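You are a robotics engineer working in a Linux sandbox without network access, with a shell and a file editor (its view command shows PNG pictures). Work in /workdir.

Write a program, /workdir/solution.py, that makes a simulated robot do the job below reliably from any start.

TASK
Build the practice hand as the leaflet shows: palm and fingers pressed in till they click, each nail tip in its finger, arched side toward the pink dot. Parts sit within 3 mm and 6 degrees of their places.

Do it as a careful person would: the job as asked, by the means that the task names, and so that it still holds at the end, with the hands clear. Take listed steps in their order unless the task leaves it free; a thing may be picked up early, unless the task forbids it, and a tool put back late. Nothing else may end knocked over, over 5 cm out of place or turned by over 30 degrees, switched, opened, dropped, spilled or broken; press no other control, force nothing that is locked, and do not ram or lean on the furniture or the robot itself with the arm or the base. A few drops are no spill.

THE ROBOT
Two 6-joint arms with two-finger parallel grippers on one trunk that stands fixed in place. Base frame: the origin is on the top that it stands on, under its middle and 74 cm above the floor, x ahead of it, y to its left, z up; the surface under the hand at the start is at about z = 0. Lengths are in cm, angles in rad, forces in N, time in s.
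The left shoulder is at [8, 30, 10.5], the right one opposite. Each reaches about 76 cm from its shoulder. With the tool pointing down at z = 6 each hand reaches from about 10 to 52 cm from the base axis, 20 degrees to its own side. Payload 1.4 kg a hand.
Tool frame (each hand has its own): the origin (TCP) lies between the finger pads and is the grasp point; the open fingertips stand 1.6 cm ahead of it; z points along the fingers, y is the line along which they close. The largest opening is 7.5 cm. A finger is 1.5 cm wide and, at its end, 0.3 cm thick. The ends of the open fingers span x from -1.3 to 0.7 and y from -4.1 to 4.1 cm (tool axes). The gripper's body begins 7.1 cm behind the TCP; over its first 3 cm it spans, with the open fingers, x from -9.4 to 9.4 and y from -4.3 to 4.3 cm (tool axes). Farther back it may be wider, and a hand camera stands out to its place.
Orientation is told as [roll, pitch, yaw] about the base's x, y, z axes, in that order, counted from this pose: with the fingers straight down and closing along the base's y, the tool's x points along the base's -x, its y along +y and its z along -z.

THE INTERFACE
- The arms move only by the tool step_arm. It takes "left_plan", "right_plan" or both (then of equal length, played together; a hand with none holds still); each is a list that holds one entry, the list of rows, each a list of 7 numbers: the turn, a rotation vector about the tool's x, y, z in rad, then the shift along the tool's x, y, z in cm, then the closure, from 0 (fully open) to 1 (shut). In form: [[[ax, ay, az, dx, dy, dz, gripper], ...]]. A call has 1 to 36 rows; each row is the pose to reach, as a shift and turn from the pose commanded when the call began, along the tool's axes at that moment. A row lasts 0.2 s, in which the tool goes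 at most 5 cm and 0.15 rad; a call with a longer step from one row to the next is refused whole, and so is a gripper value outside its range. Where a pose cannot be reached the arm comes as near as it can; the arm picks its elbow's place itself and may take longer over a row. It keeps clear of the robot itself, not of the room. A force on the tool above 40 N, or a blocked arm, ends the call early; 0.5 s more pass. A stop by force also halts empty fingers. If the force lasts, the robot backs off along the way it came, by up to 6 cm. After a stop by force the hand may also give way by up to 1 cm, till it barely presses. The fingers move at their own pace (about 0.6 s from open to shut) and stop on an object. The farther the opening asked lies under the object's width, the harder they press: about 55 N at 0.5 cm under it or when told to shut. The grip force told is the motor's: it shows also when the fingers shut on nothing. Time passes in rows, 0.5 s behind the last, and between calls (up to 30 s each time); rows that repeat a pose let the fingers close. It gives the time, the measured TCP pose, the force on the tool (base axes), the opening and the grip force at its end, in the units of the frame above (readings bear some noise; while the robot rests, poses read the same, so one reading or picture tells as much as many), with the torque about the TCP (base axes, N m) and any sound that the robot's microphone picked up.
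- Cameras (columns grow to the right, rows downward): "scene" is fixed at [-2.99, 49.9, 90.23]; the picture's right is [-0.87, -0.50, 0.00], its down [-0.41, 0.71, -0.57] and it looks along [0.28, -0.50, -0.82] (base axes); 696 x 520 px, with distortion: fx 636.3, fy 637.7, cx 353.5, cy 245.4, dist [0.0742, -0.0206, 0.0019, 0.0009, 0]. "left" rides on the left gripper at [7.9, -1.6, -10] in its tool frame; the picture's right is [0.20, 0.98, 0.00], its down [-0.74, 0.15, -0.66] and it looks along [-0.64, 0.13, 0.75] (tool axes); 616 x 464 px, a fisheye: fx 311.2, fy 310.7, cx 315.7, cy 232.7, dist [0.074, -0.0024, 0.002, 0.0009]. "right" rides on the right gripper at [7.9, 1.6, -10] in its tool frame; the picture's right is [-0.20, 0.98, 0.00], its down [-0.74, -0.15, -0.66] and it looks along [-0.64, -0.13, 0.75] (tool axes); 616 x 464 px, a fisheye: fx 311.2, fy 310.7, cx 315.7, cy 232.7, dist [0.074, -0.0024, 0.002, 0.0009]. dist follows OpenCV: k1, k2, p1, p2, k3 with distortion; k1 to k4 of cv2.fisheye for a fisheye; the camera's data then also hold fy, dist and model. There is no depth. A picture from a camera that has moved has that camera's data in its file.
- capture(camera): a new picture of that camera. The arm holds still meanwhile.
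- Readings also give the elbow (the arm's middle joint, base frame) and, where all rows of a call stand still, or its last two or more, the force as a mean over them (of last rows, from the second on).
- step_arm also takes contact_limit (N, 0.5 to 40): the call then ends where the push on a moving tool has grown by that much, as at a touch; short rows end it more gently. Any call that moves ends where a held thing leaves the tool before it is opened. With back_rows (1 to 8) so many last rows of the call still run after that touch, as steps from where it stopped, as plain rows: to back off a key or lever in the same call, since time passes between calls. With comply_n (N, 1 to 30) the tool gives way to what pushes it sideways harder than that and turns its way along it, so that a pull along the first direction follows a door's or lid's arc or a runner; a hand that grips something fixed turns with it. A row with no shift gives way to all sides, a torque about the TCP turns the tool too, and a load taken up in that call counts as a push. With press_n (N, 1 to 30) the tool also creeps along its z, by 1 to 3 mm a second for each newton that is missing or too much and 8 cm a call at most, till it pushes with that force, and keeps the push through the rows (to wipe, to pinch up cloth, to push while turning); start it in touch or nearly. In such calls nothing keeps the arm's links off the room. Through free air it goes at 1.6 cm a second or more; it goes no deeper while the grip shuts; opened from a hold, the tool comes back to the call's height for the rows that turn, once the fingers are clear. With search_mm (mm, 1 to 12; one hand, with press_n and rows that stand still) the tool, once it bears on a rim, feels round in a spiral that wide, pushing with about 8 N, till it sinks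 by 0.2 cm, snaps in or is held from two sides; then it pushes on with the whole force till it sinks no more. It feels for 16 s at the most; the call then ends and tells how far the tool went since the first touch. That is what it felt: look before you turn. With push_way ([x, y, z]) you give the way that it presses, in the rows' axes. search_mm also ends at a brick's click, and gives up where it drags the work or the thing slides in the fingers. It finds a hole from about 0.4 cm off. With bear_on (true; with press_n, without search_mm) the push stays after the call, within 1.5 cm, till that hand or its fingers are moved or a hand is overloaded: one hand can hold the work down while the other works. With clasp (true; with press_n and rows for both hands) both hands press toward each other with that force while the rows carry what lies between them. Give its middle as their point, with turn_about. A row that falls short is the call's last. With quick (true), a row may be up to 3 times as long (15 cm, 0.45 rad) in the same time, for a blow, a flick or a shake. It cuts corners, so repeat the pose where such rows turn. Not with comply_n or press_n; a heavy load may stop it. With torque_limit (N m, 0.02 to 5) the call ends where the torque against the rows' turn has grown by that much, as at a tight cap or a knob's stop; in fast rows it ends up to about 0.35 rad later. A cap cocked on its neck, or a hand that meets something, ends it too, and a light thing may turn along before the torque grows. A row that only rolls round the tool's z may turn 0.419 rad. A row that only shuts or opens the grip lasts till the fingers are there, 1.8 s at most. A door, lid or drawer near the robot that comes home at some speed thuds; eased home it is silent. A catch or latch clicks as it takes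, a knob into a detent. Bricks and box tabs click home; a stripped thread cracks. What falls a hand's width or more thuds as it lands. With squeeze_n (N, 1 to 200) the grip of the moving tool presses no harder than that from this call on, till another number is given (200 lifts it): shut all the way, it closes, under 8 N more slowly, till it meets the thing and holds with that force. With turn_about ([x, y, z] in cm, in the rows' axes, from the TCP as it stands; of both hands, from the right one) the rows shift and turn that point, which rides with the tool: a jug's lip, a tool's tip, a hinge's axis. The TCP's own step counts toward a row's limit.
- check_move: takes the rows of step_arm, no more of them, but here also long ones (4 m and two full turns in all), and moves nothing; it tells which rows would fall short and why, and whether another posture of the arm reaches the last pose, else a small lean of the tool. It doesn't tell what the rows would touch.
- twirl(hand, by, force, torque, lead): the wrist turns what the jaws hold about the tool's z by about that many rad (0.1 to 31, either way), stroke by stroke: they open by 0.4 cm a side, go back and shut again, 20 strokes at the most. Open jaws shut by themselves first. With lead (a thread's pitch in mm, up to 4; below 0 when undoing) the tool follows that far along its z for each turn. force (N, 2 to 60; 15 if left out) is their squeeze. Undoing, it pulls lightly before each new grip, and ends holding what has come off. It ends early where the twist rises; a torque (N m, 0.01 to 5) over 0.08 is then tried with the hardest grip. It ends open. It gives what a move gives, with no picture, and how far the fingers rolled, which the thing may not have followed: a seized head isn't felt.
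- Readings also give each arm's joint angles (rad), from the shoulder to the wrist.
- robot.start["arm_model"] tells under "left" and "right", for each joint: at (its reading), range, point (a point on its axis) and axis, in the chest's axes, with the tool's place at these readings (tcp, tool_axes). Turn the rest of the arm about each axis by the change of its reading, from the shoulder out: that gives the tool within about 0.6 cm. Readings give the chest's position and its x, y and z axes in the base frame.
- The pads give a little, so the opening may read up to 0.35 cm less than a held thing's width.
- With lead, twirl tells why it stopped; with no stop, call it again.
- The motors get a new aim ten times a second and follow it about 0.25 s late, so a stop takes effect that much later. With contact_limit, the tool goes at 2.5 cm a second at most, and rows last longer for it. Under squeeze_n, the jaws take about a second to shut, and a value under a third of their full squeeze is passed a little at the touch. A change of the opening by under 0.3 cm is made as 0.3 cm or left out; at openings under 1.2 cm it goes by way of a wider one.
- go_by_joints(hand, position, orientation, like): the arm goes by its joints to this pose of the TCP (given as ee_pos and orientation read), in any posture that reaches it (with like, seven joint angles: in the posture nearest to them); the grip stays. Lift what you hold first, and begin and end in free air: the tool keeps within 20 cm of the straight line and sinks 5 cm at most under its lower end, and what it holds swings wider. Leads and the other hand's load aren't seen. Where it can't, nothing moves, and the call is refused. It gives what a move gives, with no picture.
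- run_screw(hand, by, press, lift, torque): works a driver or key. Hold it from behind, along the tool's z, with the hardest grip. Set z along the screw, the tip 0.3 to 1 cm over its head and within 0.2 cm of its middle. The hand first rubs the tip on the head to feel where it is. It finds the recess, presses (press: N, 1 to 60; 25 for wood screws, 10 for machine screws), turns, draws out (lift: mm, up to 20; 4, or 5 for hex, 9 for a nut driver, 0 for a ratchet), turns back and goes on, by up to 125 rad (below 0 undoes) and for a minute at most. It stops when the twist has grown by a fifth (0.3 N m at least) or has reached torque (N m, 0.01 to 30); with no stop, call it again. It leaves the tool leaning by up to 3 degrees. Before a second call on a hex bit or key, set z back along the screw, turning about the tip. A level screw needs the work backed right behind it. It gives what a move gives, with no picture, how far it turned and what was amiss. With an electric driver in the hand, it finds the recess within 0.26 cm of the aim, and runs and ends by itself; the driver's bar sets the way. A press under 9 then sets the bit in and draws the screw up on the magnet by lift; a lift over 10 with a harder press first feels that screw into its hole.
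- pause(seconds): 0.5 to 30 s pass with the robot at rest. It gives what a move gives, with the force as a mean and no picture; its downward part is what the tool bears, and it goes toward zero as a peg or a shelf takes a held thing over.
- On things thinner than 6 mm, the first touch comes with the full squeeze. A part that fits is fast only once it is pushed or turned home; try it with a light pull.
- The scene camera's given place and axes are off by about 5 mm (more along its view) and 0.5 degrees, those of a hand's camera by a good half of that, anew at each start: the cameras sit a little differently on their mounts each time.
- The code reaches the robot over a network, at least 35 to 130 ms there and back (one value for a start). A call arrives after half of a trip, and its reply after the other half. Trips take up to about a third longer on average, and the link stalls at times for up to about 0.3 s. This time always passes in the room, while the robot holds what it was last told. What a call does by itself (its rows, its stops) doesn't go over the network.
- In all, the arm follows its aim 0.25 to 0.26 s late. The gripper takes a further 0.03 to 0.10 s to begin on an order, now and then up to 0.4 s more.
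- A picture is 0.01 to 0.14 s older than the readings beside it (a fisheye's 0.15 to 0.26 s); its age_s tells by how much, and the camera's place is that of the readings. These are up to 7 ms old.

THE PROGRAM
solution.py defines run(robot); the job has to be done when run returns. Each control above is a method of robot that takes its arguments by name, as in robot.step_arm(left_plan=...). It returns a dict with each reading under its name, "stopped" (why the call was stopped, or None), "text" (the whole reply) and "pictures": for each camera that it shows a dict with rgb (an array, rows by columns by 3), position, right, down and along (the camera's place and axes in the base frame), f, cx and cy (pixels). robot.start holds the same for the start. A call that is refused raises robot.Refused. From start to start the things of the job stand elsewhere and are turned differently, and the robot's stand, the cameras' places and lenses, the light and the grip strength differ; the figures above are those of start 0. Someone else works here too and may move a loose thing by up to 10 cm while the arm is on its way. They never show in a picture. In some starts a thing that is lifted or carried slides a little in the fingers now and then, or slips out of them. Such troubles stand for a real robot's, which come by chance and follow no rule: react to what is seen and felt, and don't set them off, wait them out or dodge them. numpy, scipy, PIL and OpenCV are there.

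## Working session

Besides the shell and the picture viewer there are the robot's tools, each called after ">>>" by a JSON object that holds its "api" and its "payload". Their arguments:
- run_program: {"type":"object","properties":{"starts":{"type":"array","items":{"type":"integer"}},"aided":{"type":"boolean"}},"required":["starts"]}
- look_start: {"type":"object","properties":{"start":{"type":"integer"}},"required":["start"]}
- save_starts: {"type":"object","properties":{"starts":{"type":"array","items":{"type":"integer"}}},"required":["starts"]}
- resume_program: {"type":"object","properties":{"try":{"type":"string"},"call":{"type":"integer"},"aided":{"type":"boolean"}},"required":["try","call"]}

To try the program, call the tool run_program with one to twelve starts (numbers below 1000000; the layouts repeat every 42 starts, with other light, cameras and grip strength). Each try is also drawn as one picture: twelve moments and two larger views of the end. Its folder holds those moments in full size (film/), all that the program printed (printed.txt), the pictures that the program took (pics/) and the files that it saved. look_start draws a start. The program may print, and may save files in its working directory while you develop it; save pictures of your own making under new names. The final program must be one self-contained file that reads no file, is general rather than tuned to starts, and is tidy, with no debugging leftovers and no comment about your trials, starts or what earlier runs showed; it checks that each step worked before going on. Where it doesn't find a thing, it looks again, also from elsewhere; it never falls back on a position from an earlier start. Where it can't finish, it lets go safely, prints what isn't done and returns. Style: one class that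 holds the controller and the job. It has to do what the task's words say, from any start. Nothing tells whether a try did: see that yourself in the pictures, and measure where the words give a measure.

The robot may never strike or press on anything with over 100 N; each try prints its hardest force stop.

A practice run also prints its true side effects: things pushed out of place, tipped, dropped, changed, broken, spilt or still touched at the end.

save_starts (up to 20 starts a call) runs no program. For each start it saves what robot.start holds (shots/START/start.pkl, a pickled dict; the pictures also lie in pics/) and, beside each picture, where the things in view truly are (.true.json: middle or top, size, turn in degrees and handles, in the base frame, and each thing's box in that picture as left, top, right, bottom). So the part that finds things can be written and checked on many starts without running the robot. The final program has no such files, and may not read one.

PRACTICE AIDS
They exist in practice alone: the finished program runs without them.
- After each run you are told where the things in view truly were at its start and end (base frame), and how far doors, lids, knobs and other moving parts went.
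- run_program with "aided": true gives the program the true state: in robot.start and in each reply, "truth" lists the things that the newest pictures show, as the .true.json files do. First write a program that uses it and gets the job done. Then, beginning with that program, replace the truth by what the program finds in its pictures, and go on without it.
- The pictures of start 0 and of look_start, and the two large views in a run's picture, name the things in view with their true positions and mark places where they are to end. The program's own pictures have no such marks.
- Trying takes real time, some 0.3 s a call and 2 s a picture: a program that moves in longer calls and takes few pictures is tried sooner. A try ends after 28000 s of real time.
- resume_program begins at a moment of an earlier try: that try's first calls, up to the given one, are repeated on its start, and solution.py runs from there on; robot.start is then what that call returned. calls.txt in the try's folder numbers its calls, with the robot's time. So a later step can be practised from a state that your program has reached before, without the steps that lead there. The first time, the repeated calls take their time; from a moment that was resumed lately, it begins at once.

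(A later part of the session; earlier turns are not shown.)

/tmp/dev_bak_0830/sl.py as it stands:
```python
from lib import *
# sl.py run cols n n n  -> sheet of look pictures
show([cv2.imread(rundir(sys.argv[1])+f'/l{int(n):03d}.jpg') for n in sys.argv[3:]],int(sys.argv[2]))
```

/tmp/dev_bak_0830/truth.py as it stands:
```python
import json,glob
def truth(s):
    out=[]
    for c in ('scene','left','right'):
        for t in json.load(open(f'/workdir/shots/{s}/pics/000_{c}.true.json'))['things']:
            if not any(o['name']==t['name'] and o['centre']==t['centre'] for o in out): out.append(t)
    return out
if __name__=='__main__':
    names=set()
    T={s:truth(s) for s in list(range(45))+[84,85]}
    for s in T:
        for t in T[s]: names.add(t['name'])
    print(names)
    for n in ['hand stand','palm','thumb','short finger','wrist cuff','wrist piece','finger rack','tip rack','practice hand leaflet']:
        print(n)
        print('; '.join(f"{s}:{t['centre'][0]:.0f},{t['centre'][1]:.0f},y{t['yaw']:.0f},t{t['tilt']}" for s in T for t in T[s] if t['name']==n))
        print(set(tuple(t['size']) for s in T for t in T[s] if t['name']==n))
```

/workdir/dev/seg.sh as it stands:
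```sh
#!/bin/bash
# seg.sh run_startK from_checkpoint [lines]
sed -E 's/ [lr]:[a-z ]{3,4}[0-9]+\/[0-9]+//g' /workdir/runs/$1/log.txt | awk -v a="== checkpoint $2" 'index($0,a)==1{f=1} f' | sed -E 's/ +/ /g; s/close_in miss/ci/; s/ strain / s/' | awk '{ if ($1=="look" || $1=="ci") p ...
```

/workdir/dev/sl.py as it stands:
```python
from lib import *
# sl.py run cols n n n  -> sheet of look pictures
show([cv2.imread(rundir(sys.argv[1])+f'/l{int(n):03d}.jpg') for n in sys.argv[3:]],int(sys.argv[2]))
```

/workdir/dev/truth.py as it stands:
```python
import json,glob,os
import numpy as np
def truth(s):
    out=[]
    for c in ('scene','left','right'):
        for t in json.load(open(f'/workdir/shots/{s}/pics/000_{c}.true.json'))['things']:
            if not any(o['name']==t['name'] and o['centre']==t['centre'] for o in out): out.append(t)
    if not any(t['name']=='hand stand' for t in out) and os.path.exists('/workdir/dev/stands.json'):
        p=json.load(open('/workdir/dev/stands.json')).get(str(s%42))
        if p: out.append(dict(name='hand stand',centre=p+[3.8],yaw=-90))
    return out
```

>>> {"api": "run_program", "payload": {"starts": [156,157,163,164,166,139,149,160], "aided": true}}

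```text
start 156: the program ran to its end; ended at 1633 s after 822 calls; force stops 0; side effects: none; picture: runs/040_start156/film.png
truly, at the start (base frame, cm): wrist cuff middle [17.3, -14.4, 0.5], turned -34.0 degrees; wrist piece middle [28.8, 21.6, 1.5], turned 170.0 degrees; yellow nail tip middle [30.9, -13.3, 2.2], turned -95.0 degrees; purple nail tip middle [29.7, -26.9, 2.2], turned -95.0 degrees; teal nail tip middle [30.6, -16.7, 2.2], turned -95.0 degrees; blue nail tip middle [30.0, -23.5, 2.2], turned -95.0 degrees; red nail tip middle [30.3, -20.1, 2.2], turned -95.0 degrees; palm middle [16.6, 3.6, 1.7], turned -127.0 degrees; long finger middle [43.0, -32.4, 5.3], turned -90.0 degrees; medium finger middle [43.0, -19.8, 4.8], turned -90.0 degrees; medium finger middle [43.0, -28.2, 4.8], turned -90.0 degrees; short finger middle [18.4, -21.8, 0.9], turned 130.0 degrees; thumb middle [32.9, -36.5, 0.9], turned 131.0 degrees; finger rack middle [43.0, -24.0, 0.9], turned -90.0 degrees; tip rack middle [30.3, -20.1, 0.7], turned -95.0 degrees; practice hand leaflet middle [60.6, -23.7, 13.3], turned -86.0 degrees
truly, at the end (base frame, cm): wrist cuff middle [36.0, 0.0, 1.9], turned -90.0 degrees; wrist piece middle [36.0, 0.0, 3.9], turned 92.0 degrees; yellow nail tip middle [35.7, 1.1, 21.1], turned -90.0 degrees; purple nail tip middle [35.7, 3.3, 20.0], turned -92.0 degrees; teal nail tip middle [35.7, -1.1, 20.0], turned -91.0 degrees; blue nail tip middle [35.7, -3.3, 18.5], turned -90.0 degrees; red nail tip middle [35.7, 7.1, 14.7], turned -90.0 degrees; palm middle [36.0, 1.3, 9.4], turned -90.0 degrees; long finger middle [36.0, 1.1, 16.9], turned -90.0 degrees; medium finger middle [36.0, 3.3, 16.4], turned -92.0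 degrees; medium finger middle [36.0, -1.1, 16.4], turned -91.0 degrees; short finger middle [36.0, -3.3, 15.6], turned -90.0 degrees; thumb middle [36.0, 6.6, 11.8], turned -90.0 degrees; tip rack middle [30.5, -20.2, 0.7], turned -97.0 degrees; finger rack middle [43.1, -24.0, 0.9], turned -90.0 degrees; practice hand leaflet middle [60.6, -23.7, 13.3], turned -86.0 degrees
cuff: the jaws didn't close on the cuff
The hand is built.
ODD

start 157: the program ran to its end; ended at 1962 s after 904 calls; force stops 0; side effects: none; picture: runs/040_start157/film.png
truly, at the start (base frame, cm): wrist cuff middle [42.2, 13.1, 0.5], turned 74.0 degrees; wrist piece middle [54.1, 14.4, 1.5], turned -149.0 degrees; yellow nail tip middle [28.9, -9.7, 2.2], turned -98.0 degrees; purple nail tip middle [27.0, -23.2, 2.2], turned -98.0 degrees; teal nail tip middle [28.4, -13.1, 2.2], turned -98.0 degrees; blue nail tip middle [27.4, -19.8, 2.2], turned -98.0 degrees; red nail tip middle [27.9, -16.4, 2.2], turned -98.0 degrees; palm middle [30.5, 21.6, 1.7], turned 177.0 degrees; long finger middle [35.3, -22.2, 5.3], turned -94.0 degrees; medium finger middle [36.2, -9.7, 4.8], turned -94.0 degrees; medium finger middle [35.6, -18.0, 4.8], turned -94.0 degrees; short finger middle [11.9, -12.6, 0.9], turned -85.0 degrees; thumb middle [45.2, 2.4, 0.9], turned 156.0 degrees; practice hand leaflet middle [54.5, -31.0, 13.3], turned -93.0 degrees; finger rack middle [35.9, -13.8, 0.9], turned -94.0 degrees; tip rack middle [27.9, -16.4, 0.7], turned -98.0 degrees
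truly, at the end (base frame, cm): wrist cuff middle [31.0, 5.0, 1.9], turned 90.0 degrees; wrist piece middle [31.0, 5.0, 3.9], turned 91.0 degrees; yellow nail tip middle [30.8, 6.1, 21.1], turned -90.0 degrees; purple nail tip middle [30.7, 8.3, 20.0], turned -88.0 degrees; teal nail tip middle [30.8, 3.9, 20.0], turned -89.0 degrees; blue nail tip middle [30.8, 1.7, 18.5], turned -86.0 degrees; red nail tip middle [30.7, 12.1, 14.7], turned -90.0 degrees; palm middle [31.0, 6.3, 9.4], turned -90.0 degrees; long finger middle [31.0, 6.1, 16.9], turned -90.0 degrees; medium finger middle [31.0, 8.3, 16.4], turned -88.0 degrees; medium finger middle [31.0, 3.9, 16.4], turned -89.0 degrees; short finger middle [31.0, 1.7, 15.6], turned -86.0 degrees; thumb middle [31.0, 11.6, 11.8], turned -90.0 degrees; practice hand leaflet middle [54.5, -31.0, 13.3], turned -93.0 degrees
The hand is built.
ODD sho:0,0,0/4/0 blu:0,1,1/4/0

start 163: the program ran to its end; ended at 1992 s after 955 calls; force stops 0; side effects: none; picture: runs/040_start163/film.png
truly, at the start (base frame, cm): wrist cuff middle [16.5, -2.0, 0.5], turned -27.0 degrees; wrist piece middle [36.1, 21.9, 1.5], turned -98.0 degrees; yellow nail tip middle [26.3, -7.7, 2.2], turned -84.0 degrees; purple nail tip middle [27.8, -21.2, 2.2], turned -84.0 degrees; teal nail tip middle [26.7, -11.1, 2.2], turned -84.0 degrees; blue nail tip middle [27.5, -17.8, 2.2], turned -84.0 degrees; red nail tip middle [27.1, -14.4, 2.2], turned -84.0 degrees; palm middle [51.9, 23.5, 1.7], turned -104.0 degrees; long finger middle [37.4, -28.7, 5.3], turned -111.0 degrees; medium finger middle [41.9, -16.9, 4.8], turned -111.0 degrees; medium finger middle [38.9, -24.7, 4.8], turned -111.0 degrees;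 short finger middle [48.8, 7.7, 0.9], turned 97.0 degrees; thumb middle [24.9, 19.5, 0.9], turned 140.0 degrees; finger rack middle [40.4, -20.8, 0.9], turned -111.0 degrees; tip rack middle [27.1, -14.4, 0.7], turned -84.0 degrees; hand stand middle [36.0, 5.0, 3.8], turned -90.0 degrees
truly, at the end (base frame, cm): wrist cuff middle [36.0, 5.0, 1.9], turned -88.0 degrees; wrist piece middle [36.0, 5.0, 3.9], turned -89.0 degrees; yellow nail tip middle [35.7, 6.1, 21.1], turned -87.0 degrees; purple nail tip middle [35.8, 8.3, 20.0], turned -92.0 degrees; teal nail tip middle [35.7, 3.9, 20.0], turned -91.0 degrees; blue nail tip middle [35.7, 1.7, 18.5], turned -90.0 degrees; red nail tip middle [35.8, 12.1, 14.7], turned -90.0 degrees; palm middle [36.0, 6.3, 9.4], turned -90.0 degrees; long finger middle [36.0, 6.1, 16.9], turned -87.0 degrees; medium finger middle [36.0, 8.3, 16.4], turned -92.0 degrees; medium finger middle [36.0, 3.9, 16.4], turned -91.0 degrees; short finger middle [36.0, 1.7, 15.6], turned -90.0 degrees; thumb middle [36.0, 11.5, 11.8], turned -90.0 degrees; finger rack middle [40.3, -20.8, 0.9], turned -111.0 degrees; tip rack middle [26.9, -14.5, 0.7], turned -84.0 degrees
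cuff: the jaws didn't close on the cuff
The hand is built.
ODD

start 164: the program ran to its end; ended at 2024 s after 968 calls; force stops 0; side effects: ph tip rack tipped; picture: runs/040_start164/film.png
truly, at the start (base frame, cm): wrist cuff middle [8.2, 12.8, 0.5], turned 118.0 degrees; yellow nail tip middle [14.3, -9.7, 2.2], turned -96.0 degrees; purple nail tip middle [13.0, -23.2, 2.2], turned -96.0 degrees; teal nail tip middle [14.0, -13.1, 2.2], turned -96.0 degrees; blue nail tip middle [13.3, -19.9, 2.2], turned -96.0 degrees; red nail tip middle [13.6, -16.5, 2.2], turned -96.0 degrees; palm middle [34.3, 31.1, 1.7], turned -15.0 degrees; long finger middle [31.1, -31.6, 5.3], turned -90.0 degrees; medium finger middle [31.0, -19.0, 4.8], turned -90.0 degrees; medium finger middle [31.0, -27.4, 4.8], turned -90.0 degrees; short finger middle [9.8, -3.7, 0.9], turned -123.0 degrees; thumb middle [27.7, -11.7, 1.0], turned 135.0 degrees; practice hand leaflet middle [54.6, -28.6, 13.3], turned -81.0 degrees; finger rack middle [31.0, -23.2, 0.9], turned -90.0 degrees; tip rack middle [13.6, -16.5, 0.7], turned -96.0 degrees; hand stand middle [26.0, 0.0, 3.8], turned -90.0 degrees
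truly, at the end (base frame, cm): wrist cuff middle [26.0, 0.0, 1.9], turned 91.0 degrees; wrist piece middle [26.0, 0.0, 3.9], turned -90.0 degrees; blue nail tip middle [33.4, -35.3, 0.2], turned 135.0 degrees; red nail tip middle [25.8, 7.1, 14.7], turned -90.0 degrees; palm middle [26.0, 1.3, 9.4], turned -90.0 degrees; thumb middle [26.0, 6.6, 11.8], turned -91.0 degrees; finger rack middle [30.3, -22.7, 0.9], turned -86.0 degrees
purple nail: the jaws don't get to the purple nail
purple nail: the jaws don't get to the purple nail
purple nail: the purple nail slipped out of the right hand
purple nail: the purple nail isn't where it was
purple nail: the purple nail wasn't found
the purple nail couldn't be put in its place
Not done: purple nail, yellow nail, teal nail, blue nail
ODD pur:99,75,-197/56/90 yel:173,171,-208/-92/90 tea:228,176,-197/-81/90 blu:320,77,-182/-135/90

start 166: the program ran to its end; ended at 2444 s after 1381 calls; force stops 0; side effects: none; picture: runs/040_start166/film.png
truly, at the start (base frame, cm): wrist cuff middle [22.4, 1.4, 0.5], turned -20.0 degrees; wrist piece middle [47.2, 21.9, 1.5], turned 126.0 degrees; yellow nail tip middle [25.2, -9.8, 2.2], turned -118.0 degrees; teal nail tip middle [23.6, -12.8, 2.2], turned -118.0 degrees; palm middle [23.7, 14.6, 1.7], turned -115.0 degrees; long finger middle [42.5, -36.1, 5.3], turned -91.0 degrees; medium finger middle [42.6, -23.5, 4.8], turned -91.0 degrees; medium finger middle [42.5, -31.9, 4.8], turned -91.0 degrees; short finger middle [34.0, -15.0, 0.9], turned 31.0 degrees; thumb middle [48.4, -39.8, 1.0], turned -57.0 degrees; finger rack middle [42.6, -27.7, 0.9], turned -91.0 degrees; practice hand leaflet middle [64.9, -34.4, 13.3], turned -88.0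 degrees; tip rack middle [22.0, -15.8, 0.7], turned -118.0 degrees; hand stand middle [36.0, -5.0, 3.8], turned -90.0 degrees
truly, at the end (base frame, cm): wrist cuff middle [36.1, -5.0, 1.9], turned 90.0 degrees; wrist piece middle [36.0, -5.0, 3.9], turned 91.0 degrees; yellow nail tip middle [35.8, -3.9, 21.1], turned -91.0 degrees; purple nail tip middle [35.8, -1.7, 20.0], turned -91.0 degrees; teal nail tip middle [35.7, -6.1, 20.0], turned -91.0 degrees; blue nail tip middle [35.7, -8.3, 18.5], turned -90.0 degrees; red nail tip middle [35.8, 2.1, 14.7], turned -90.0 degrees; palm middle [36.0, -3.7, 9.4], turned -90.0 degrees; long finger middle [36.0, -3.9, 16.9], turned -91.0 degrees; medium finger middle [36.0, -1.7, 16.4], turned -91.0 degrees; medium finger middle [36.0, -6.1, 16.4], turned -91.0 degrees; short finger middle [36.0, -8.3, 15.6], turned -90.0 degrees; thumb middle [36.1, 1.5, 11.8], turned -90.0 degrees; finger rack middle [42.6, -27.7, 0.9], turned -91.0 degrees; tip rack middle [22.1, -16.0, 0.7], turned -117.0 degrees; practice hand leaflet middle [64.9, -34.4, 13.3], turned -88.0 degrees
cuff: the cuff doesn't go into its place
cuff: the cuff doesn't go into its place
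cuff: the cuff doesn't go into its place
cuff: the cuff doesn't go into its place
cuff: the cuff doesn't go into its place
cuff: the cuff doesn't go into its place
The hand is built.
ODD

start 139: the program ran to its end; ended at 1878 s after 931 calls; force stops 0; side effects: none; picture: runs/040_start139/film.png
truly, at the start (base frame, cm): wrist cuff middle [48.3, 33.2, 0.5], turned 93.0 degrees; wrist piece middle [31.2, 45.7, 1.5], turned 27.0 degrees; yellow nail tip middle [34.7, 3.4, 2.2], turned -99.0 degrees; purple nail tip middle [32.5, -10.0, 2.2], turned -99.0 degrees; teal nail tip middle [34.2, 0.1, 2.2], turned -99.0 degrees; blue nail tip middle [33.1, -6.6, 2.2], turned -99.0 degrees; red nail tip middle [33.6, -3.3, 2.2], turned -99.0 degrees; palm middle [15.4, 49.2, 1.7], turned -139.0 degrees; long finger middle [41.4, -6.9, 5.3], turned -103.0 degrees; medium finger middle [44.2, 5.3, 4.8], turned -103.0 degrees; medium finger middle [42.3, -2.9, 4.8], turned -103.0 degrees; short finger middle [15.3, 5.0, 0.9], turned -47.0 degrees; thumb middle [49.2, 20.1, 0.9], turned -171.0 degrees; hand stand middle [36.0, 25.0, 3.8], turned -90.0 degrees; tip rack middle [33.6, -3.3, 0.7], turned -99.0 degrees; finger rack middle [43.3, 1.2, 0.9], turned -103.0 degrees
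truly, at the end (base frame, cm): wrist cuff middle [36.1, 24.8, 1.9], turned -89.0 degrees; wrist piece middle [36.0, 24.9, 3.9], turned -88.0 degrees; yellow nail tip middle [35.7, 26.0, 21.1], turned -87.0 degrees; purple nail tip middle [35.7, 28.1, 20.0], turned -88.0 degrees; teal nail tip middle [35.8, 23.7, 20.0], turned -88.0 degrees; blue nail tip middle [35.9, 21.5, 18.5], turned -88.0 degrees; red nail tip middle [35.5, 31.9, 14.7], turned -86.0 degrees; palm middle [36.0, 26.2, 9.4], turned -88.0 degrees; long finger middle [36.0, 26.0, 16.9], turned -87.0 degrees; medium finger middle [35.9, 28.2, 16.4], turned -88.0 degrees; medium finger middle [36.1, 23.8, 16.4], turned -88.0 degrees; short finger middle [36.2, 21.6, 15.6], turned -88.0 degrees; thumb middle [35.8, 31.4, 11.8], turned -86.0 degrees; hand stand middle [36.1, 24.9, 3.8], turned -89.0 degrees
palm: no free way for the right arm
The hand is built.
ODD thu:0,-2,0/3/0 red:1,-2,1/3/0

start 149: the program ran to its end; ended at 1729 s after 890 calls; force stops 0; side effects: none; picture: runs/040_start149/film.png
truly, at the start (base frame, cm): wrist cuff middle [41.9, 31.3, 0.5], turned -15.0 degrees; wrist piece middle [24.6, 18.8, 1.5], turned -26.0 degrees; yellow nail tip middle [25.4, 3.2, 2.2], turned -121.0 degrees; purple nail tip middle [18.5, -8.5, 2.2], turned -121.0 degrees; teal nail tip middle [23.7, 0.3, 2.2], turned -121.0 degrees; blue nail tip middle [20.3, -5.5, 2.2], turned -121.0 degrees; red nail tip middle [22.0, -2.6, 2.2], turned -121.0 degrees; palm middle [44.6, 45.2, 1.7], turned -112.0 degrees; long finger middle [40.8, -18.3, 5.3], turned -80.0 degrees; medium finger middle [38.7, -5.9, 4.8], turned -80.0 degrees; medium finger middle [40.1, -14.2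, 4.8], turned -80.0 degrees; short finger middle [35.2, 7.0, 0.9], turned 89.0 degrees; thumb middle [31.8, -22.7, 0.9], turned -176.0 degrees; hand stand middle [36.0, 15.0, 3.8], turned -90.0 degrees; finger rack middle [39.4, -10.0, 0.9], turned -80.0 degrees; practice hand leaflet middle [64.5, -9.2, 13.3], turned -109.0 degrees
truly, at the end (base frame, cm): wrist cuff middle [36.1, 15.0, 1.9], turned -89.0 degrees; wrist piece middle [36.1, 15.0, 3.9], turned -89.0 degrees; yellow nail tip middle [35.8, 16.1, 21.1], turned -89.0 degrees; purple nail tip middle [35.8, 18.3, 20.0], turned -87.0 degrees; teal nail tip middle [35.8, 13.9, 20.0], turned -90.0 degrees; blue nail tip middle [35.9, 11.6, 18.5], turned -85.0 degrees; red nail tip middle [35.7, 22.1, 14.7], turned -88.0 degrees; palm middle [36.1, 16.3, 9.4], turned -89.0 degrees; long finger middle [36.1, 16.1, 16.9], turned -89.0 degrees; medium finger middle [36.0, 18.3, 16.4], turned -87.0 degrees; medium finger middle [36.1, 13.9, 16.4], turned -90.0 degrees; short finger middle [36.1, 11.7, 15.6], turned -85.0 degrees; thumb middle [36.0, 21.5, 11.8], turned -88.0 degrees; hand stand middle [36.1, 15.0, 3.8], turned -89.0 degrees
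The hand is built.
ODD sho:-0,-1,0/4/0 blu:1,1,1/4/0

start 160: the program ran to its end; ended at 1900 s after 850 calls; force stops 0; side effects: none; picture: runs/040_start160/film.png
truly, at the start (base frame, cm): wrist cuff middle [22.4, 18.6, 0.5], turned 14.0 degrees; wrist piece middle [28.4, 52.2, 1.5], turned -63.0 degrees; yellow nail tip middle [26.2, -1.0, 2.2], turned -98.0 degrees; purple nail tip middle [24.4, -14.5, 2.2], turned -98.0 degrees; teal nail tip middle [25.7, -4.3, 2.2], turned -98.0 degrees; blue nail tip middle [24.8, -11.1, 2.2], turned -98.0 degrees; red nail tip middle [25.3, -7.7, 2.2], turned -98.0 degrees; palm middle [23.9, 31.8, 1.7], turned -45.0 degrees; long finger middle [41.3, -13.8, 5.3], turned -89.0 degrees; medium finger middle [41.1, -1.2, 4.8], turned -89.0 degrees; medium finger middle [41.2, -9.6, 4.8], turned -89.0 degrees; short finger middle [54.3, -0.9, 0.9], turned -57.0 degrees; thumb middle [54.2, 7.7, 0.9], turned -96.0 degrees; hand stand middle [36.0, 15.0, 3.8], turned -90.0 degrees; finger rack middle [41.2, -5.4, 0.9], turned -89.0 degrees; tip rack middle [25.3, -7.7, 0.7], turned -98.0 degrees
truly, at the end (base frame, cm): wrist cuff middle [36.0, 15.0, 1.9], turned -89.0 degrees; wrist piece middle [36.0, 15.0, 3.9], turned 90.0 degrees; yellow nail tip middle [26.2, -1.0, 2.2], turned -98.0 degrees; purple nail tip middle [24.4, -14.5, 2.2], turned -98.0 degrees; teal nail tip middle [25.7, -4.3, 2.2], turned -98.0 degrees; blue nail tip middle [24.8, -11.1, 2.2], turned -98.0 degrees; red nail tip middle [25.3, -7.7, 2.2], turned -98.0 degrees; palm middle [36.0, 16.3, 9.4], turned -90.0 degrees; long finger middle [36.0, 16.1, 16.9], turned -89.0 degrees; medium finger middle [36.0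, 18.3, 16.4], turned -88.0 degrees; medium finger middle [36.0, 13.9, 16.4], turned -85.0 degrees; short finger middle [36.0, 21.0, 11.8], turned -90.0 degrees; thumb middle [54.2, 7.7, 0.9], turned -96.0 degrees; hand stand middle [36.0, 15.0, 3.8], turned -90.0 degrees
palm: the palm doesn't go into its place
thumb: the thumb wasn't found
thumb: the thumb wasn't found
thumb: the thumb isn't where it was
thumb: the thumb doesn't show in its place
the thumb couldn't be put in its place
Not done: thumb, short finger, red nail, purple nail, yellow nail, teal nail, blue nail
ODD rin:-0,0,1/5/0 thu:139,182,-109/-6/86 sho:-93,0,-38/0/0 red:298,-104,-124/-8/0 pur:328,-113,-177/-8/0 yel:
```

```bash
cd /workdir/dev
grep -n "search\|errors" ../runs/040_start160/log.txt | head -12 | cut -c1-220; W=250 ./seg.sh 040_start160 ring 34
```

```text
1:      search 1 stand+2.3/81,2.3/81
13:      search 13 finge+2.4/80,2.2/73 tip r-1.3/31,1.0/13
14:      search 14 cuff+2.0/79,2.0/79 wrist-1.6/46,1.6/46 palm+2.5/82,2.5/82 thumb-1.4/37,1.2/24 short-1.5/42,1.4/39
15:      search 15 finge+2.4/100
16:      search 16 wrist-1.6/43,1.5/43 thumb-1.5/43,1.5/41 short-1.5/45,1.5/40 palm+2.5/100,2.4/80
17:      search 17 tip r-1.4/39,1.3/38 finge+2.4/100,2.1/81
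18:      search 18 thumb-1.7/50,1.7/50 short-1.8/62,1.8/53 palm+2.5/100
19:      search 19 finge+2.4/100
20:      search 20 wrist+2.3/80,2.3/80 thumb-1.2/20,1.1/13 short-1.5/40,1.5/38 palm+2.5/100,0.8/12
21:      search 21 tip r+2.0/79,1.9/74 finge+2.4/100
22:      search 22 thumb-1.5/41,1.5/38 short-1.5/37,1.5/37 wrist+2.3/100,1.5/40 palm+2.5/100,2.1/78
23:      search 23 thumb-2.1/60,2.0/61 short+2.3/70,2.0/60 wrist+2.3/100,1.7/42 palm+2.5/100,1.3/45
== checkpoint ring finger: call 447 t=883
 TRUE ring finger -0,0,1/5/0 stand [36.0, 15.0] -90.0
 search 102 thumb-1.6/54,1.6/54 short+1.5/49,1.5/46
 search 103 thumb-1.9/57,1.9/54 short+1.8/56,1.8/50
 search 104 thumb-2.0/64,2.0/59 short+2.2/71,1.9/58
 search 105 thumb-1.7/52,1.7/52 short+2.2/100,1.7/57
 search 106 thumb-1.9/54,1.9/60 short+2.2/100,2.2/69
 search 107 short+2.2/100
 search 108 thumb-2.1/73,2.1/71 short+2.2/76,2.2/100
 search 109 thumb-2.4/75,2.3/75 short+2.4/74,2.3/73
 search 110 short+2.4/100
 search 111 short+2.4/100
 search 112 short+2.4/100
 search 113 short+2.4/100
 search 114 short+2.4/100
 search 115 short+2.4/100
 search 116 thumb-1.9/58,1.9/58 short+2.4/100,1.9/60
 search 117 short+2.4/100
 search 118 short+2.4/100
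 search 119 short+2.4/100
 search 120 thumb-2.1/60,2.1/63 short+2.4/100,2.3/72
 search 121 thumb-2.2/71,2.1/71 short+2.4/100,2.4/75
 search 122 short+2.4/100
 search 123 short+2.4/100
 search 124 short+2.4/100
 search 125 short+2.4/100
 search 126 thumb-1.8/66,1.5/45 short+2.4/100,1.5/53
 search 127 short+2.4/100
thumb: the thumb wasn't found
 search 128 thumb-1.8/56,1.8/56 short+2.4/100,1.8/53
 search 129 thumb-2.1/60,2.1/64 short+2.4/100,2.3/72
 search 130 short+2.4/100
 search 131 thumb-2.2/62,2.2/62 short+2.4/100,2.3/72
 search 132 thumb-2.1/59,2.1/59 short+2.4/100,2.2/69
```

```bash
cd /workdir/dev; grep -n "errors" ../runs/040_start160/log.txt; python sl.py 040_start160 3 23 102 104 108 109 121; cat p35_search.py
```

```text
40:errors stand:0.1,1 finge:0.6,1 tip r:0.7,1 cuff:0.1,1 wrist:0.6,1 palm:0.4,1 thumb:30.2,120 short:0.3,1


# ---------------------------------------------------------------- searching pictures
# A picture is laid flat on the table, and the shadow that a shape would cast from the camera is slid over it.

CELL = 1 / 3
TABLE_X, TABLE_Y = np.arange(-2, 76, CELL), np.arange(-51, 58, CELL)


def greenness(rgb):
    red, yellow = np.moveaxis(chroma(rgb), -1, 0)
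    return np.clip((-red - 0.035) / 0.05, 0, 1) * (abs(yellow) < 0.25)


def evidence(rgb, tone):
    """Up to 1 where colours speak for a thing of a tone, and -1 where they show the bare table."""
    green = greenness(rgb)
    if tone == GREY:
        return np.clip((90 - rgb.mean(-1)) / 20, 0, 1) * (norm(chroma(rgb)) < 0.25) * (1 - green) - green
    nearest = norm(chroma(rgb)[..., None, :] - TONES).argmin(-1) == tone
    like = likeness(rgb, tone) * (0.6 + 0.4 * nearest)
    return like - green * (1 - like)


def cloud(mesh, tone):
    """Points all over the faces of a mesh that have a tone."""
    rng, faces = np.random.default_rng(0), mesh.corners[mesh.faces[np.unique(mesh.sides[mesh.tones == tone])]]
    areas = norm(np.cross(faces[:, 1] - faces[:, 0], faces[:, 2] - faces[:, 0])) / 2
    k = rng.choice(len(faces), int(22 * areas.sum()), p=areas / areas.sum())
    return np.einsum("ni,nij->nj", rng.dirichlet([1, 1, 1], len(k)), faces[k])


def shadow_score(signs, points, eye, seed, reach):
    """Slides the shadow of points, set about a cell, over a map of evidence: the best score and cell."""
    points = points + [TABLE_X[seed[0]], TABLE_Y[seed[1]], 0]
    flat = eye[:2] + (points[:, :2] - eye[:2]) * eye[2] / np.maximum(eye[2] - points[:, 2:], 3)
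    cells = np.rint((flat - [TABLE_X[0], TABLE_Y[0]]) / CELL).astype(int)
    low, size = cells.min(0) - 4, np.ptp(cells, axis=0) + 9
    shadow = np.zeros(size, np.float32)
    shadow[tuple((cells - low).T)] = 1
    shadow = cv2.morphologyEx(shadow, cv2.MORPH_CLOSE, np.ones((3, 3)))
    band = cv2.dilate(shadow, np.ones((7, 7))) - cv2.dilate(shadow, np.ones((3, 3)))
    shadow = cv2.blur(shadow, (3, 3)) * shadow
    window = cv2.warpAffine(signs, np.c_[np.eye(2), reach - low[::-1]], (size[::-1] + 2 * reach).tolist())
    scores = (cv2.matchTemplate(window, shadow, cv2.TM_CCORR) / shadow.sum()
              - 0.7 * cv2.matchTemplate(np.maximum(window, 0), band, cv2.TM_CCORR) / band.sum())
    return scores.max(), seed + np.unravel_index(scores.argmax(), scores.shape) - reach


def candidates(signs, kind, eye):
    """Scores and poses at which a thing may lie, by a map of evidence."""
    points = cloud(kind.mesh, kind.tone)
    middle, size = points.mean(0), np.ptp(points, axis=0).max()
    mass = cv2.GaussianBlur(np.maximum(signs, 0), (0, 0), size / 5 / CELL)
    least, yaws, found = 0.15 * len(points) / 22 / size ** 2, np.radians(range(0, 360, 10)), []
    for _ in range(7):
        seed = np.array(np.unravel_index(mass.argmax(), mass.shape))
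        if mass.max() < least:
            break
        cv2.circle(mass, seed[::-1].tolist(), int(0.6 * size / CELL), 0, -1)
        for rest in kind.rests:
            poses = pose(rz(yaws)) @ shift(*-app(rest, middle)[:2], 0) @ rest
            tried = [shadow_score(signs, app(T, points), eye, seed, int((2 + 0.3 * size) / CELL)) for T in poses]
            scores = np.array([score for score, _ in tried])
            peaks = np.flatnonzero(scores >= np.max([np.roll(scores, k) for k in range(-4, 5)], 0))
            found += [(scores[k], shift(*(tried[k][1] * CELL + [TABLE_X[0], TABLE_Y[0]]), 0) @ poses[k]) for k in peaks]
            if scores.max() < 0.2:
                break
    best = max([score for score, _ in found], default=0)
    return sorted([find for find in found if find[0] > max(0.35, best - 0.2)], key=lambda find: -find[0])[:32]
```

View /workdir/out/a.png

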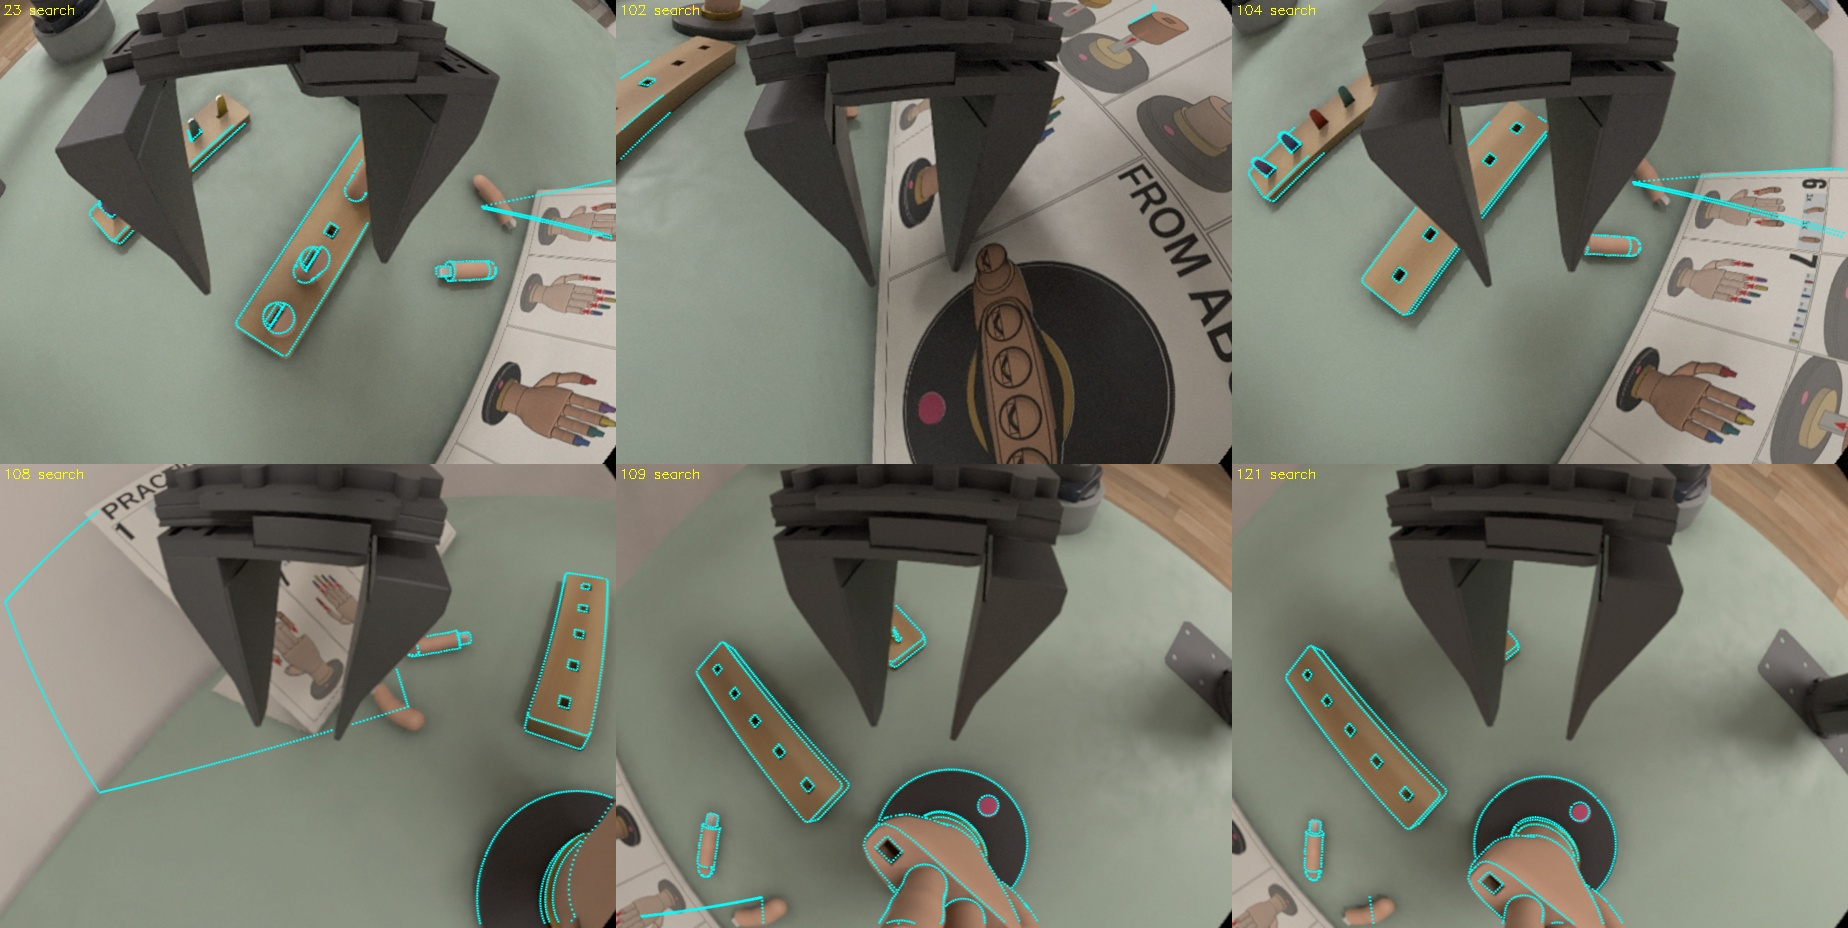

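```bash
cd /workdir/dev; grep -H "leaflet" ../runs/040*/log.txt | sed 's/.*start//; s/log.txt://' | tr -s ' ' | tr '\n' ';'; echo; grep -h -o "leafl:[^ ]*" ../runs/03[2-8]*/log.txt ../runs/040*/log.txt | sed 's/leafl://' | tr '\n' ' '; echo; grep -h "leaflet [0-9]" ../runs/03[2-8]*/log.txt | awk '{printf "%s ",$3}'; python sl.py 040_start160 3 $(grep "leaflet [0-9]" ../runs/040_start160/log.txt | awk '{print $2}'); python -c "
from truth import truth
print([t for t in truth(34) if 'leaf' in t['name']])"
```

```text
139/ leaflet 13 1.76;149/ leaflet 12 1.88;156/ leaflet 13 1.82;157/ leaflet 16 1.55;157/ leaflet 17 1.77;160/ leaflet 12 1.76;163/ leaflet 12 1.90;164/ leaflet 12 1.72;166/ leaflet 13 1.82;
0.8,2 1.2,3 0.5,0 0.8,1 1.3,2 0.6,1 1.9,0 1.6,1 2.1,2 0.9,1 1.1,2 1.5,5 1.4,1 1.1,0 0.9,1 1.1,1 0.8,2 1.6,1 1.1,2 0.5,1 1.0,2 0.7,1 1.3,1 0.4,1 0.9,0 0.9,3 0.3,2 1.6,1 3.1,1 1.3,2 0.5,0 0.7,1 1.4,3 1.8,2 1.3,1 27.9,61 2.9,1 
1.93 1.85 1.98 1.81 1.91 1.94 1.94 1.91 1.91 1.86 1.87 1.91 1.91 1.72 1.87 1.86 1.85 1.93 1.71 1.92 1.74 1.87 1.84 1.77 1.49 1.88 1.83 1.86 1.86 2.00 1.91 1.73 1.88 1.90 1.73 1.82 1.64 1.73 1.48 1.80 1.62 1.91 1.82 1.91 1.95 1.81 []
```

View /workdir/out/a.png

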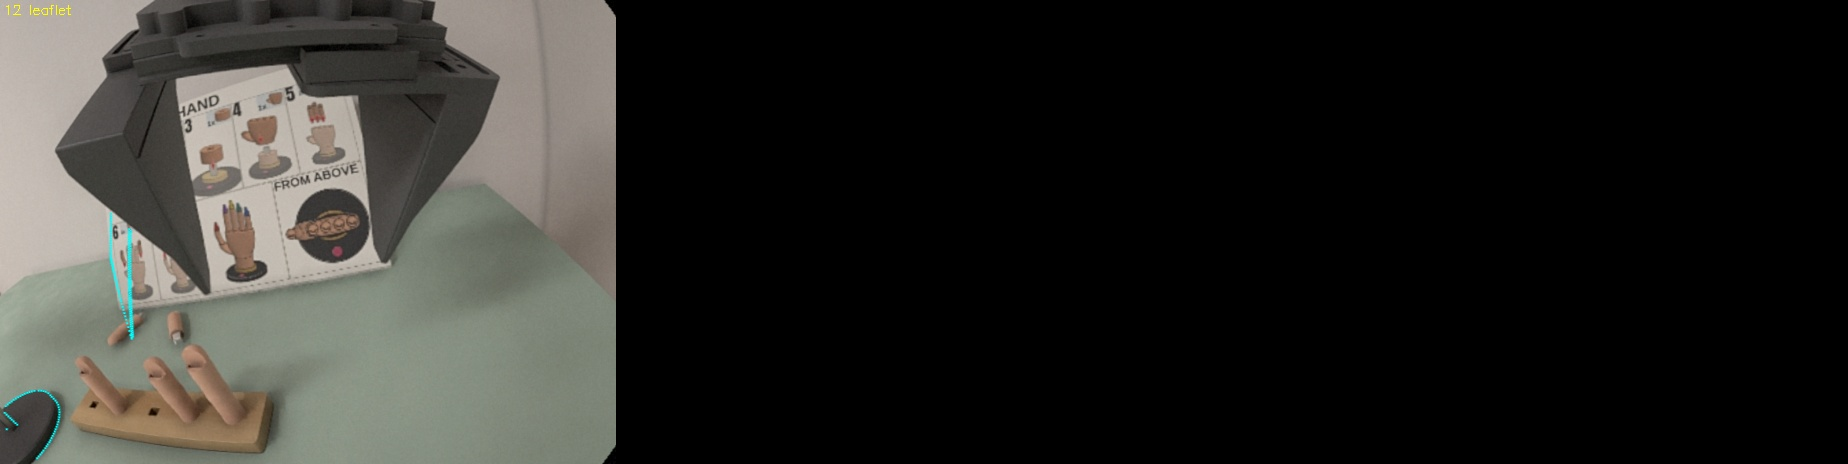

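```bash
cd /workdir/dev; grep -H "^errors" ../runs/03[3-8]*/log.txt ../runs/040*/log.txt | python -c "
import sys,re
for l in sys.stdin:
    r=l.split('/')[2]; bad=[m for m in re.findall(r'([a-z ]{4,5}):(LOST|[\d.]+,\d+)',l.split('errors')[1]) if m[1]=='LOST' or float(m[1].split(',')[0])>3 or float(m[1].split(',')[1])>20]
    if bad: print(r,bad)
"; W=260 ./seg.sh 040_start164 red 24
```

```text
034_start104 [('stand', '6.3,0')]
038_start106 [('leafl', '3.1,1')]
040_start157 [('stand', '5.4,0'), ('short', 'LOST')]
040_start160 [('thumb', '30.2,120')]
040_start164 [('leafl', '27.9,61')]
040_start166 [('thumb', '1.7,170')]
== checkpoint red nail: call 568 t=1150
 TRUE red nail 0,1,1/0/0 stand [26.0, 0.0] -90.0
pick purple nail left 1.6 tool z [ 0.643 0. -0.766] y [0. 1. 0.]
 look 113 tip ra q0.82 try0 s3; ci 2.2 [ 0.622 1.549 -1.128]; ! 575 step_arm None {'left hand out of reach, approached as far as the arm can': 'row 16 (row 16: the arm would meet the other arm; short by 0.5 cm and 0.0 rad)'}
 ci 0 [ -1.37 -0.223 -11.419]; ! 578 step_arm None {'left hand out of reach, approached as far as the arm can': 'row 16 (row 16: the arm would meet the other arm; short by 0.5 cm and 0.0 rad)'}
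 ci 0 [ 1.013 -1.146 -11.169]; ! 581 step_arm None {'left hand out of reach, approached as far as the arm can': 'row 16 (row 16: the arm would meet the other arm; short by 0.6 cm and 0.0 rad)'}
 ci 0 [ -0.088 -0.533 -11.856]; ! 584 step_arm None {'left hand out of reach, approached as far as the arm can': 'row 16 (row 16: the arm would meet the other arm; short by 0.5 cm and 0.0 rad)'}
 ci 0 [ -0.163 -0.206 -11.543];purple nail: the jaws don't get to the purple nail
pick purple nail left 3.1 tool z [ 0.643 0. -0.766] y [0. 1. 0.]
 look 114 tip ra q0.83 try0 s2; ci 2.2 [-0.402 0.982 -0.324]; ! 593 step_arm None {'left hand out of reach, approached as far as the arm can': "row 2 (row 2: the arm would meet the robot's body; short by 0.6 cm and 0.017 rad)"}
 ci 0 [ -1.745 -0.673 -21.044]; ! 596 step_arm None {'left hand out of reach, approached as far as the arm can': 'row 16 (row 16: the arm would meet the other arm; short by 0.3 cm and 0.0 rad)'}
 ci 0 [ 1.116 -0.325 -10.304]; ! 599 step_arm None {'left hand out of reach, approached as far as the arm can': 'row 16 (row 16: the arm would meet the other arm; short by 0.4 cm and 0.0 rad)'}
 ci 0 [ -1.394 0.179 -10.822]; ! 602 step_arm None {'left hand out of reach, approached as far as the arm can': 'row 16 (row 16: the arm would meet the other arm; short by 0.4 cm and 0.0 rad)'}
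 ci 0 [ 1.914 -0.066 -10.223];purple nail: the jaws don't get to the purple nail
pick purple nail left 4.6 tool z [ 0.707 0. -0.707] y [0. 1. 0.]
 look 115 tip ra q0.82 try0 s1; ci 2.2 [ 0.027 1.606 -0.629]; ! 611 step_arm None {'left hand out of reach, approached as far as the arm can': 'row 17 (row 17: the arm would meet the other arm; short by 0.6 cm and 0.0 rad)'}
 ci 0 [-0.662 -1.227 -9.944]; ! 614 step_arm None {'left hand out of reach, approached as far as the arm can': 'row 17 (row 17: the arm would meet the other arm; short by 0.5 cm and 0.0 rad)'}
 ci 0 [ 0.227 0.112 -7.679]; ! 617 step_arm None {'left hand out of reach, approached as far as the arm can': 'row 17 (row 17: the arm would meet the other arm; short by 0.4 cm and 0.0 rad)'}
 ci 0 [-0.412 -0.234 -7.538]; ! 620 step_arm None {'left hand out of reach, approached as far as the arm can': 'row 17 (row 17: the arm would meet the other arm; short by 0.4 cm and 0.0 rad)'}
 ci 0 [-0.285 -0.185 -7.877];purple nail: the jaws don't get to the purple nail
pick purple nail left 6.0 tool z [ 0.707 0. -0.707] y [0. 1. 0.]
 look 116 tip ra q0.82 try0 s2; ci 2.2 [-1.164 1.44 -1.168]; ! 629 step_arm None {'left hand out of reach, approached as far as the arm can': "row 2 (row 2: the arm would meet the robot's body; short by 0.5 cm and 0.017 rad)"}
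 ci 0 [ -3.578 0.327 -21.493]; ! 632 step_arm None {'left hand out of reach, approached as far as the arm can': 'row 18 (row 18: the arm would meet the other arm; short by 0.6 cm and 0.0 rad)'}
 ci 0 [ 2.4 -0.867 -5.372]; ! 635 step_arm None {'left hand out of reach, approached as far as the arm can': 'row 18 (row 18: the arm would meet the other arm; short by 0.6 cm and 0.0 rad)'}
```

View /workdir/runs/040_start164/film.png

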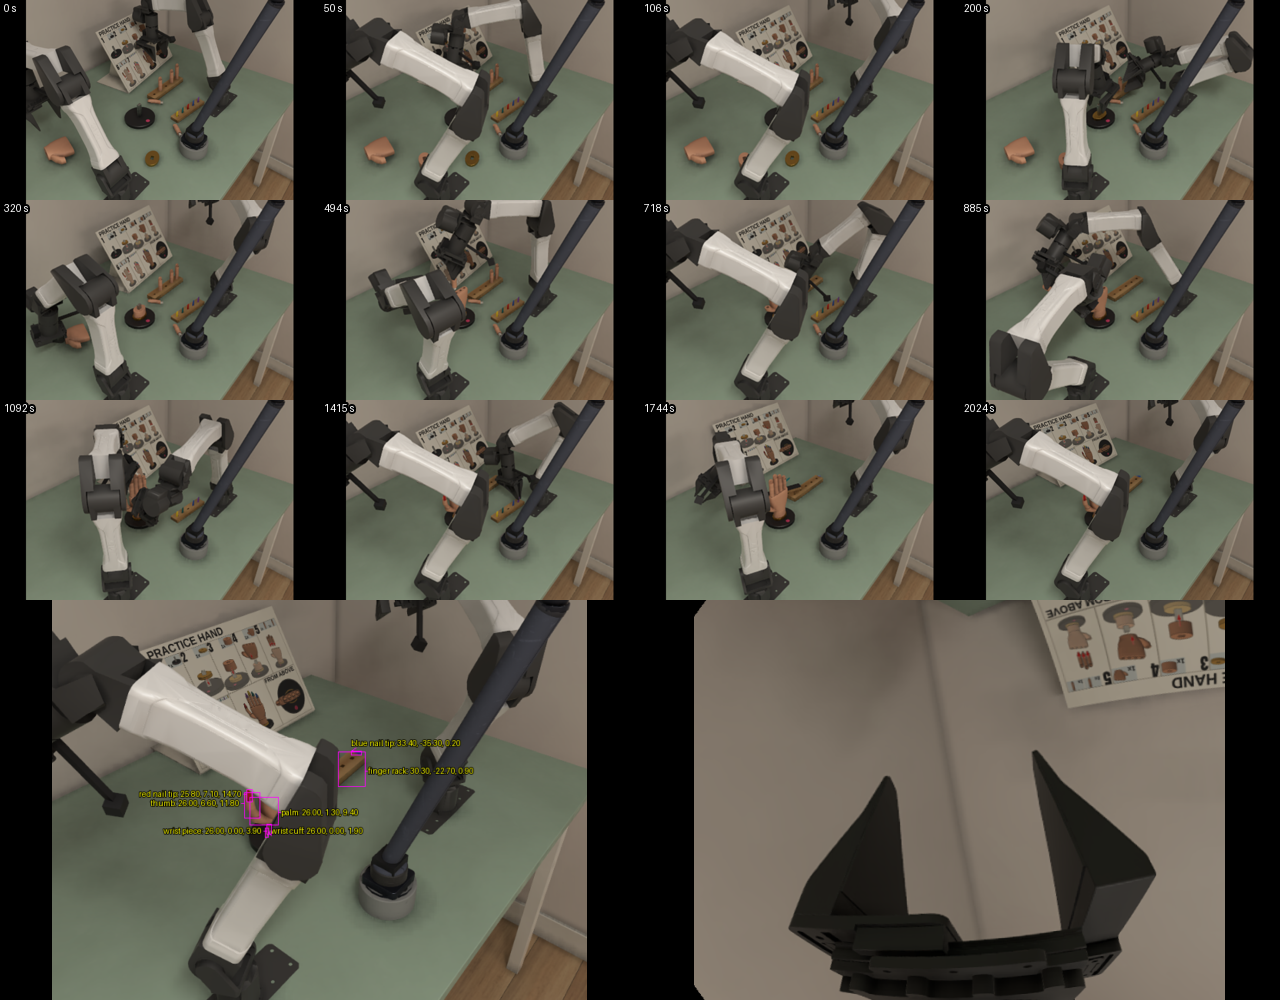

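```bash
cd /workdir/dev; grep -v "would meet" ../runs/040_start164/log.txt > /tmp/l.txt; awk '/checkpoint red/{f=1} f' /tmp/l.txt | sed -E 's/ [lr]:[a-z ]{3,4}[0-9]+\/[0-9]+//g; s/ +/ /g' | grep -v "close_in miss 0 .*-[0-9][0-9]\.\|miss 2.2" | sed -n '14,44p' | cut -c1-200
```

```text
 close_in miss 0 [-0.285 -0.185 -7.877]
purple nail: the jaws don't get to the purple nail
pick purple nail left 6.0 tool z [ 0.707 0. -0.707] y [0. 1. 0.]
 look 116 tip ra q0.82 try0 strain 2
 close_in miss 0 [ 2.4 -0.867 -5.372]
 close_in miss 0 [ 1.364 -0.646 -5.679]
 close_in miss 0 [ 0.353 -0.437 -7.116]
purple nail: the jaws don't get to the purple nail
pick purple nail left 7.5 tool z [ 0.707 0. -0.707] y [0. 1. 0.]
 look 117 tip ra q0.82 try0 strain 1
 close_in miss 0 [-0.662 -0.584 -8.206]
 close_in miss 0 [ 0.273 -0.544 -7.024]
 close_in miss 0 [ 0.01 -0.225 -6.903]
 close_in miss 0 [ 0.703 0.602 -6.152]
purple nail: the jaws don't get to the purple nail
pick purple nail left 8.9 tool z [ 0.707 0. -0.707] y [0. 1. 0.]
 look 118 tip ra q0.82 try0 strain 1
 close_in miss 0 [ 0.428 -1.107 -6.956]
 close_in miss 0 [ 0.723 0.261 -5.754]
 close_in miss 0 [ 0.406 -0.344 -6.004]
purple nail: the jaws don't get to the purple nail
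pick purple nail left 10.4 tool z [ 0.707 0. -0.707] y [0. 1. 0.]
 look 119 tip ra q0.83 try0 strain 1
 close_in miss 0 [-0.533 -0.854 -8.403]
 close_in miss 0 [ 0.511 0.004 -7.034]
 close_in miss 0 [-0.443 -0.789 -7.573]
 close_in miss 0 [ 0.614 0.727 -6.472]
purple nail: the jaws don't get to the purple nail
pick purple nail right 11.1 tool z [ 0. -0.174 -0.985] y [-1. 0. 0.]
 look 120 tip ra q0.75 try0 strain 3
 close_in miss 0 [-0.038 0.447 -0.212]
```

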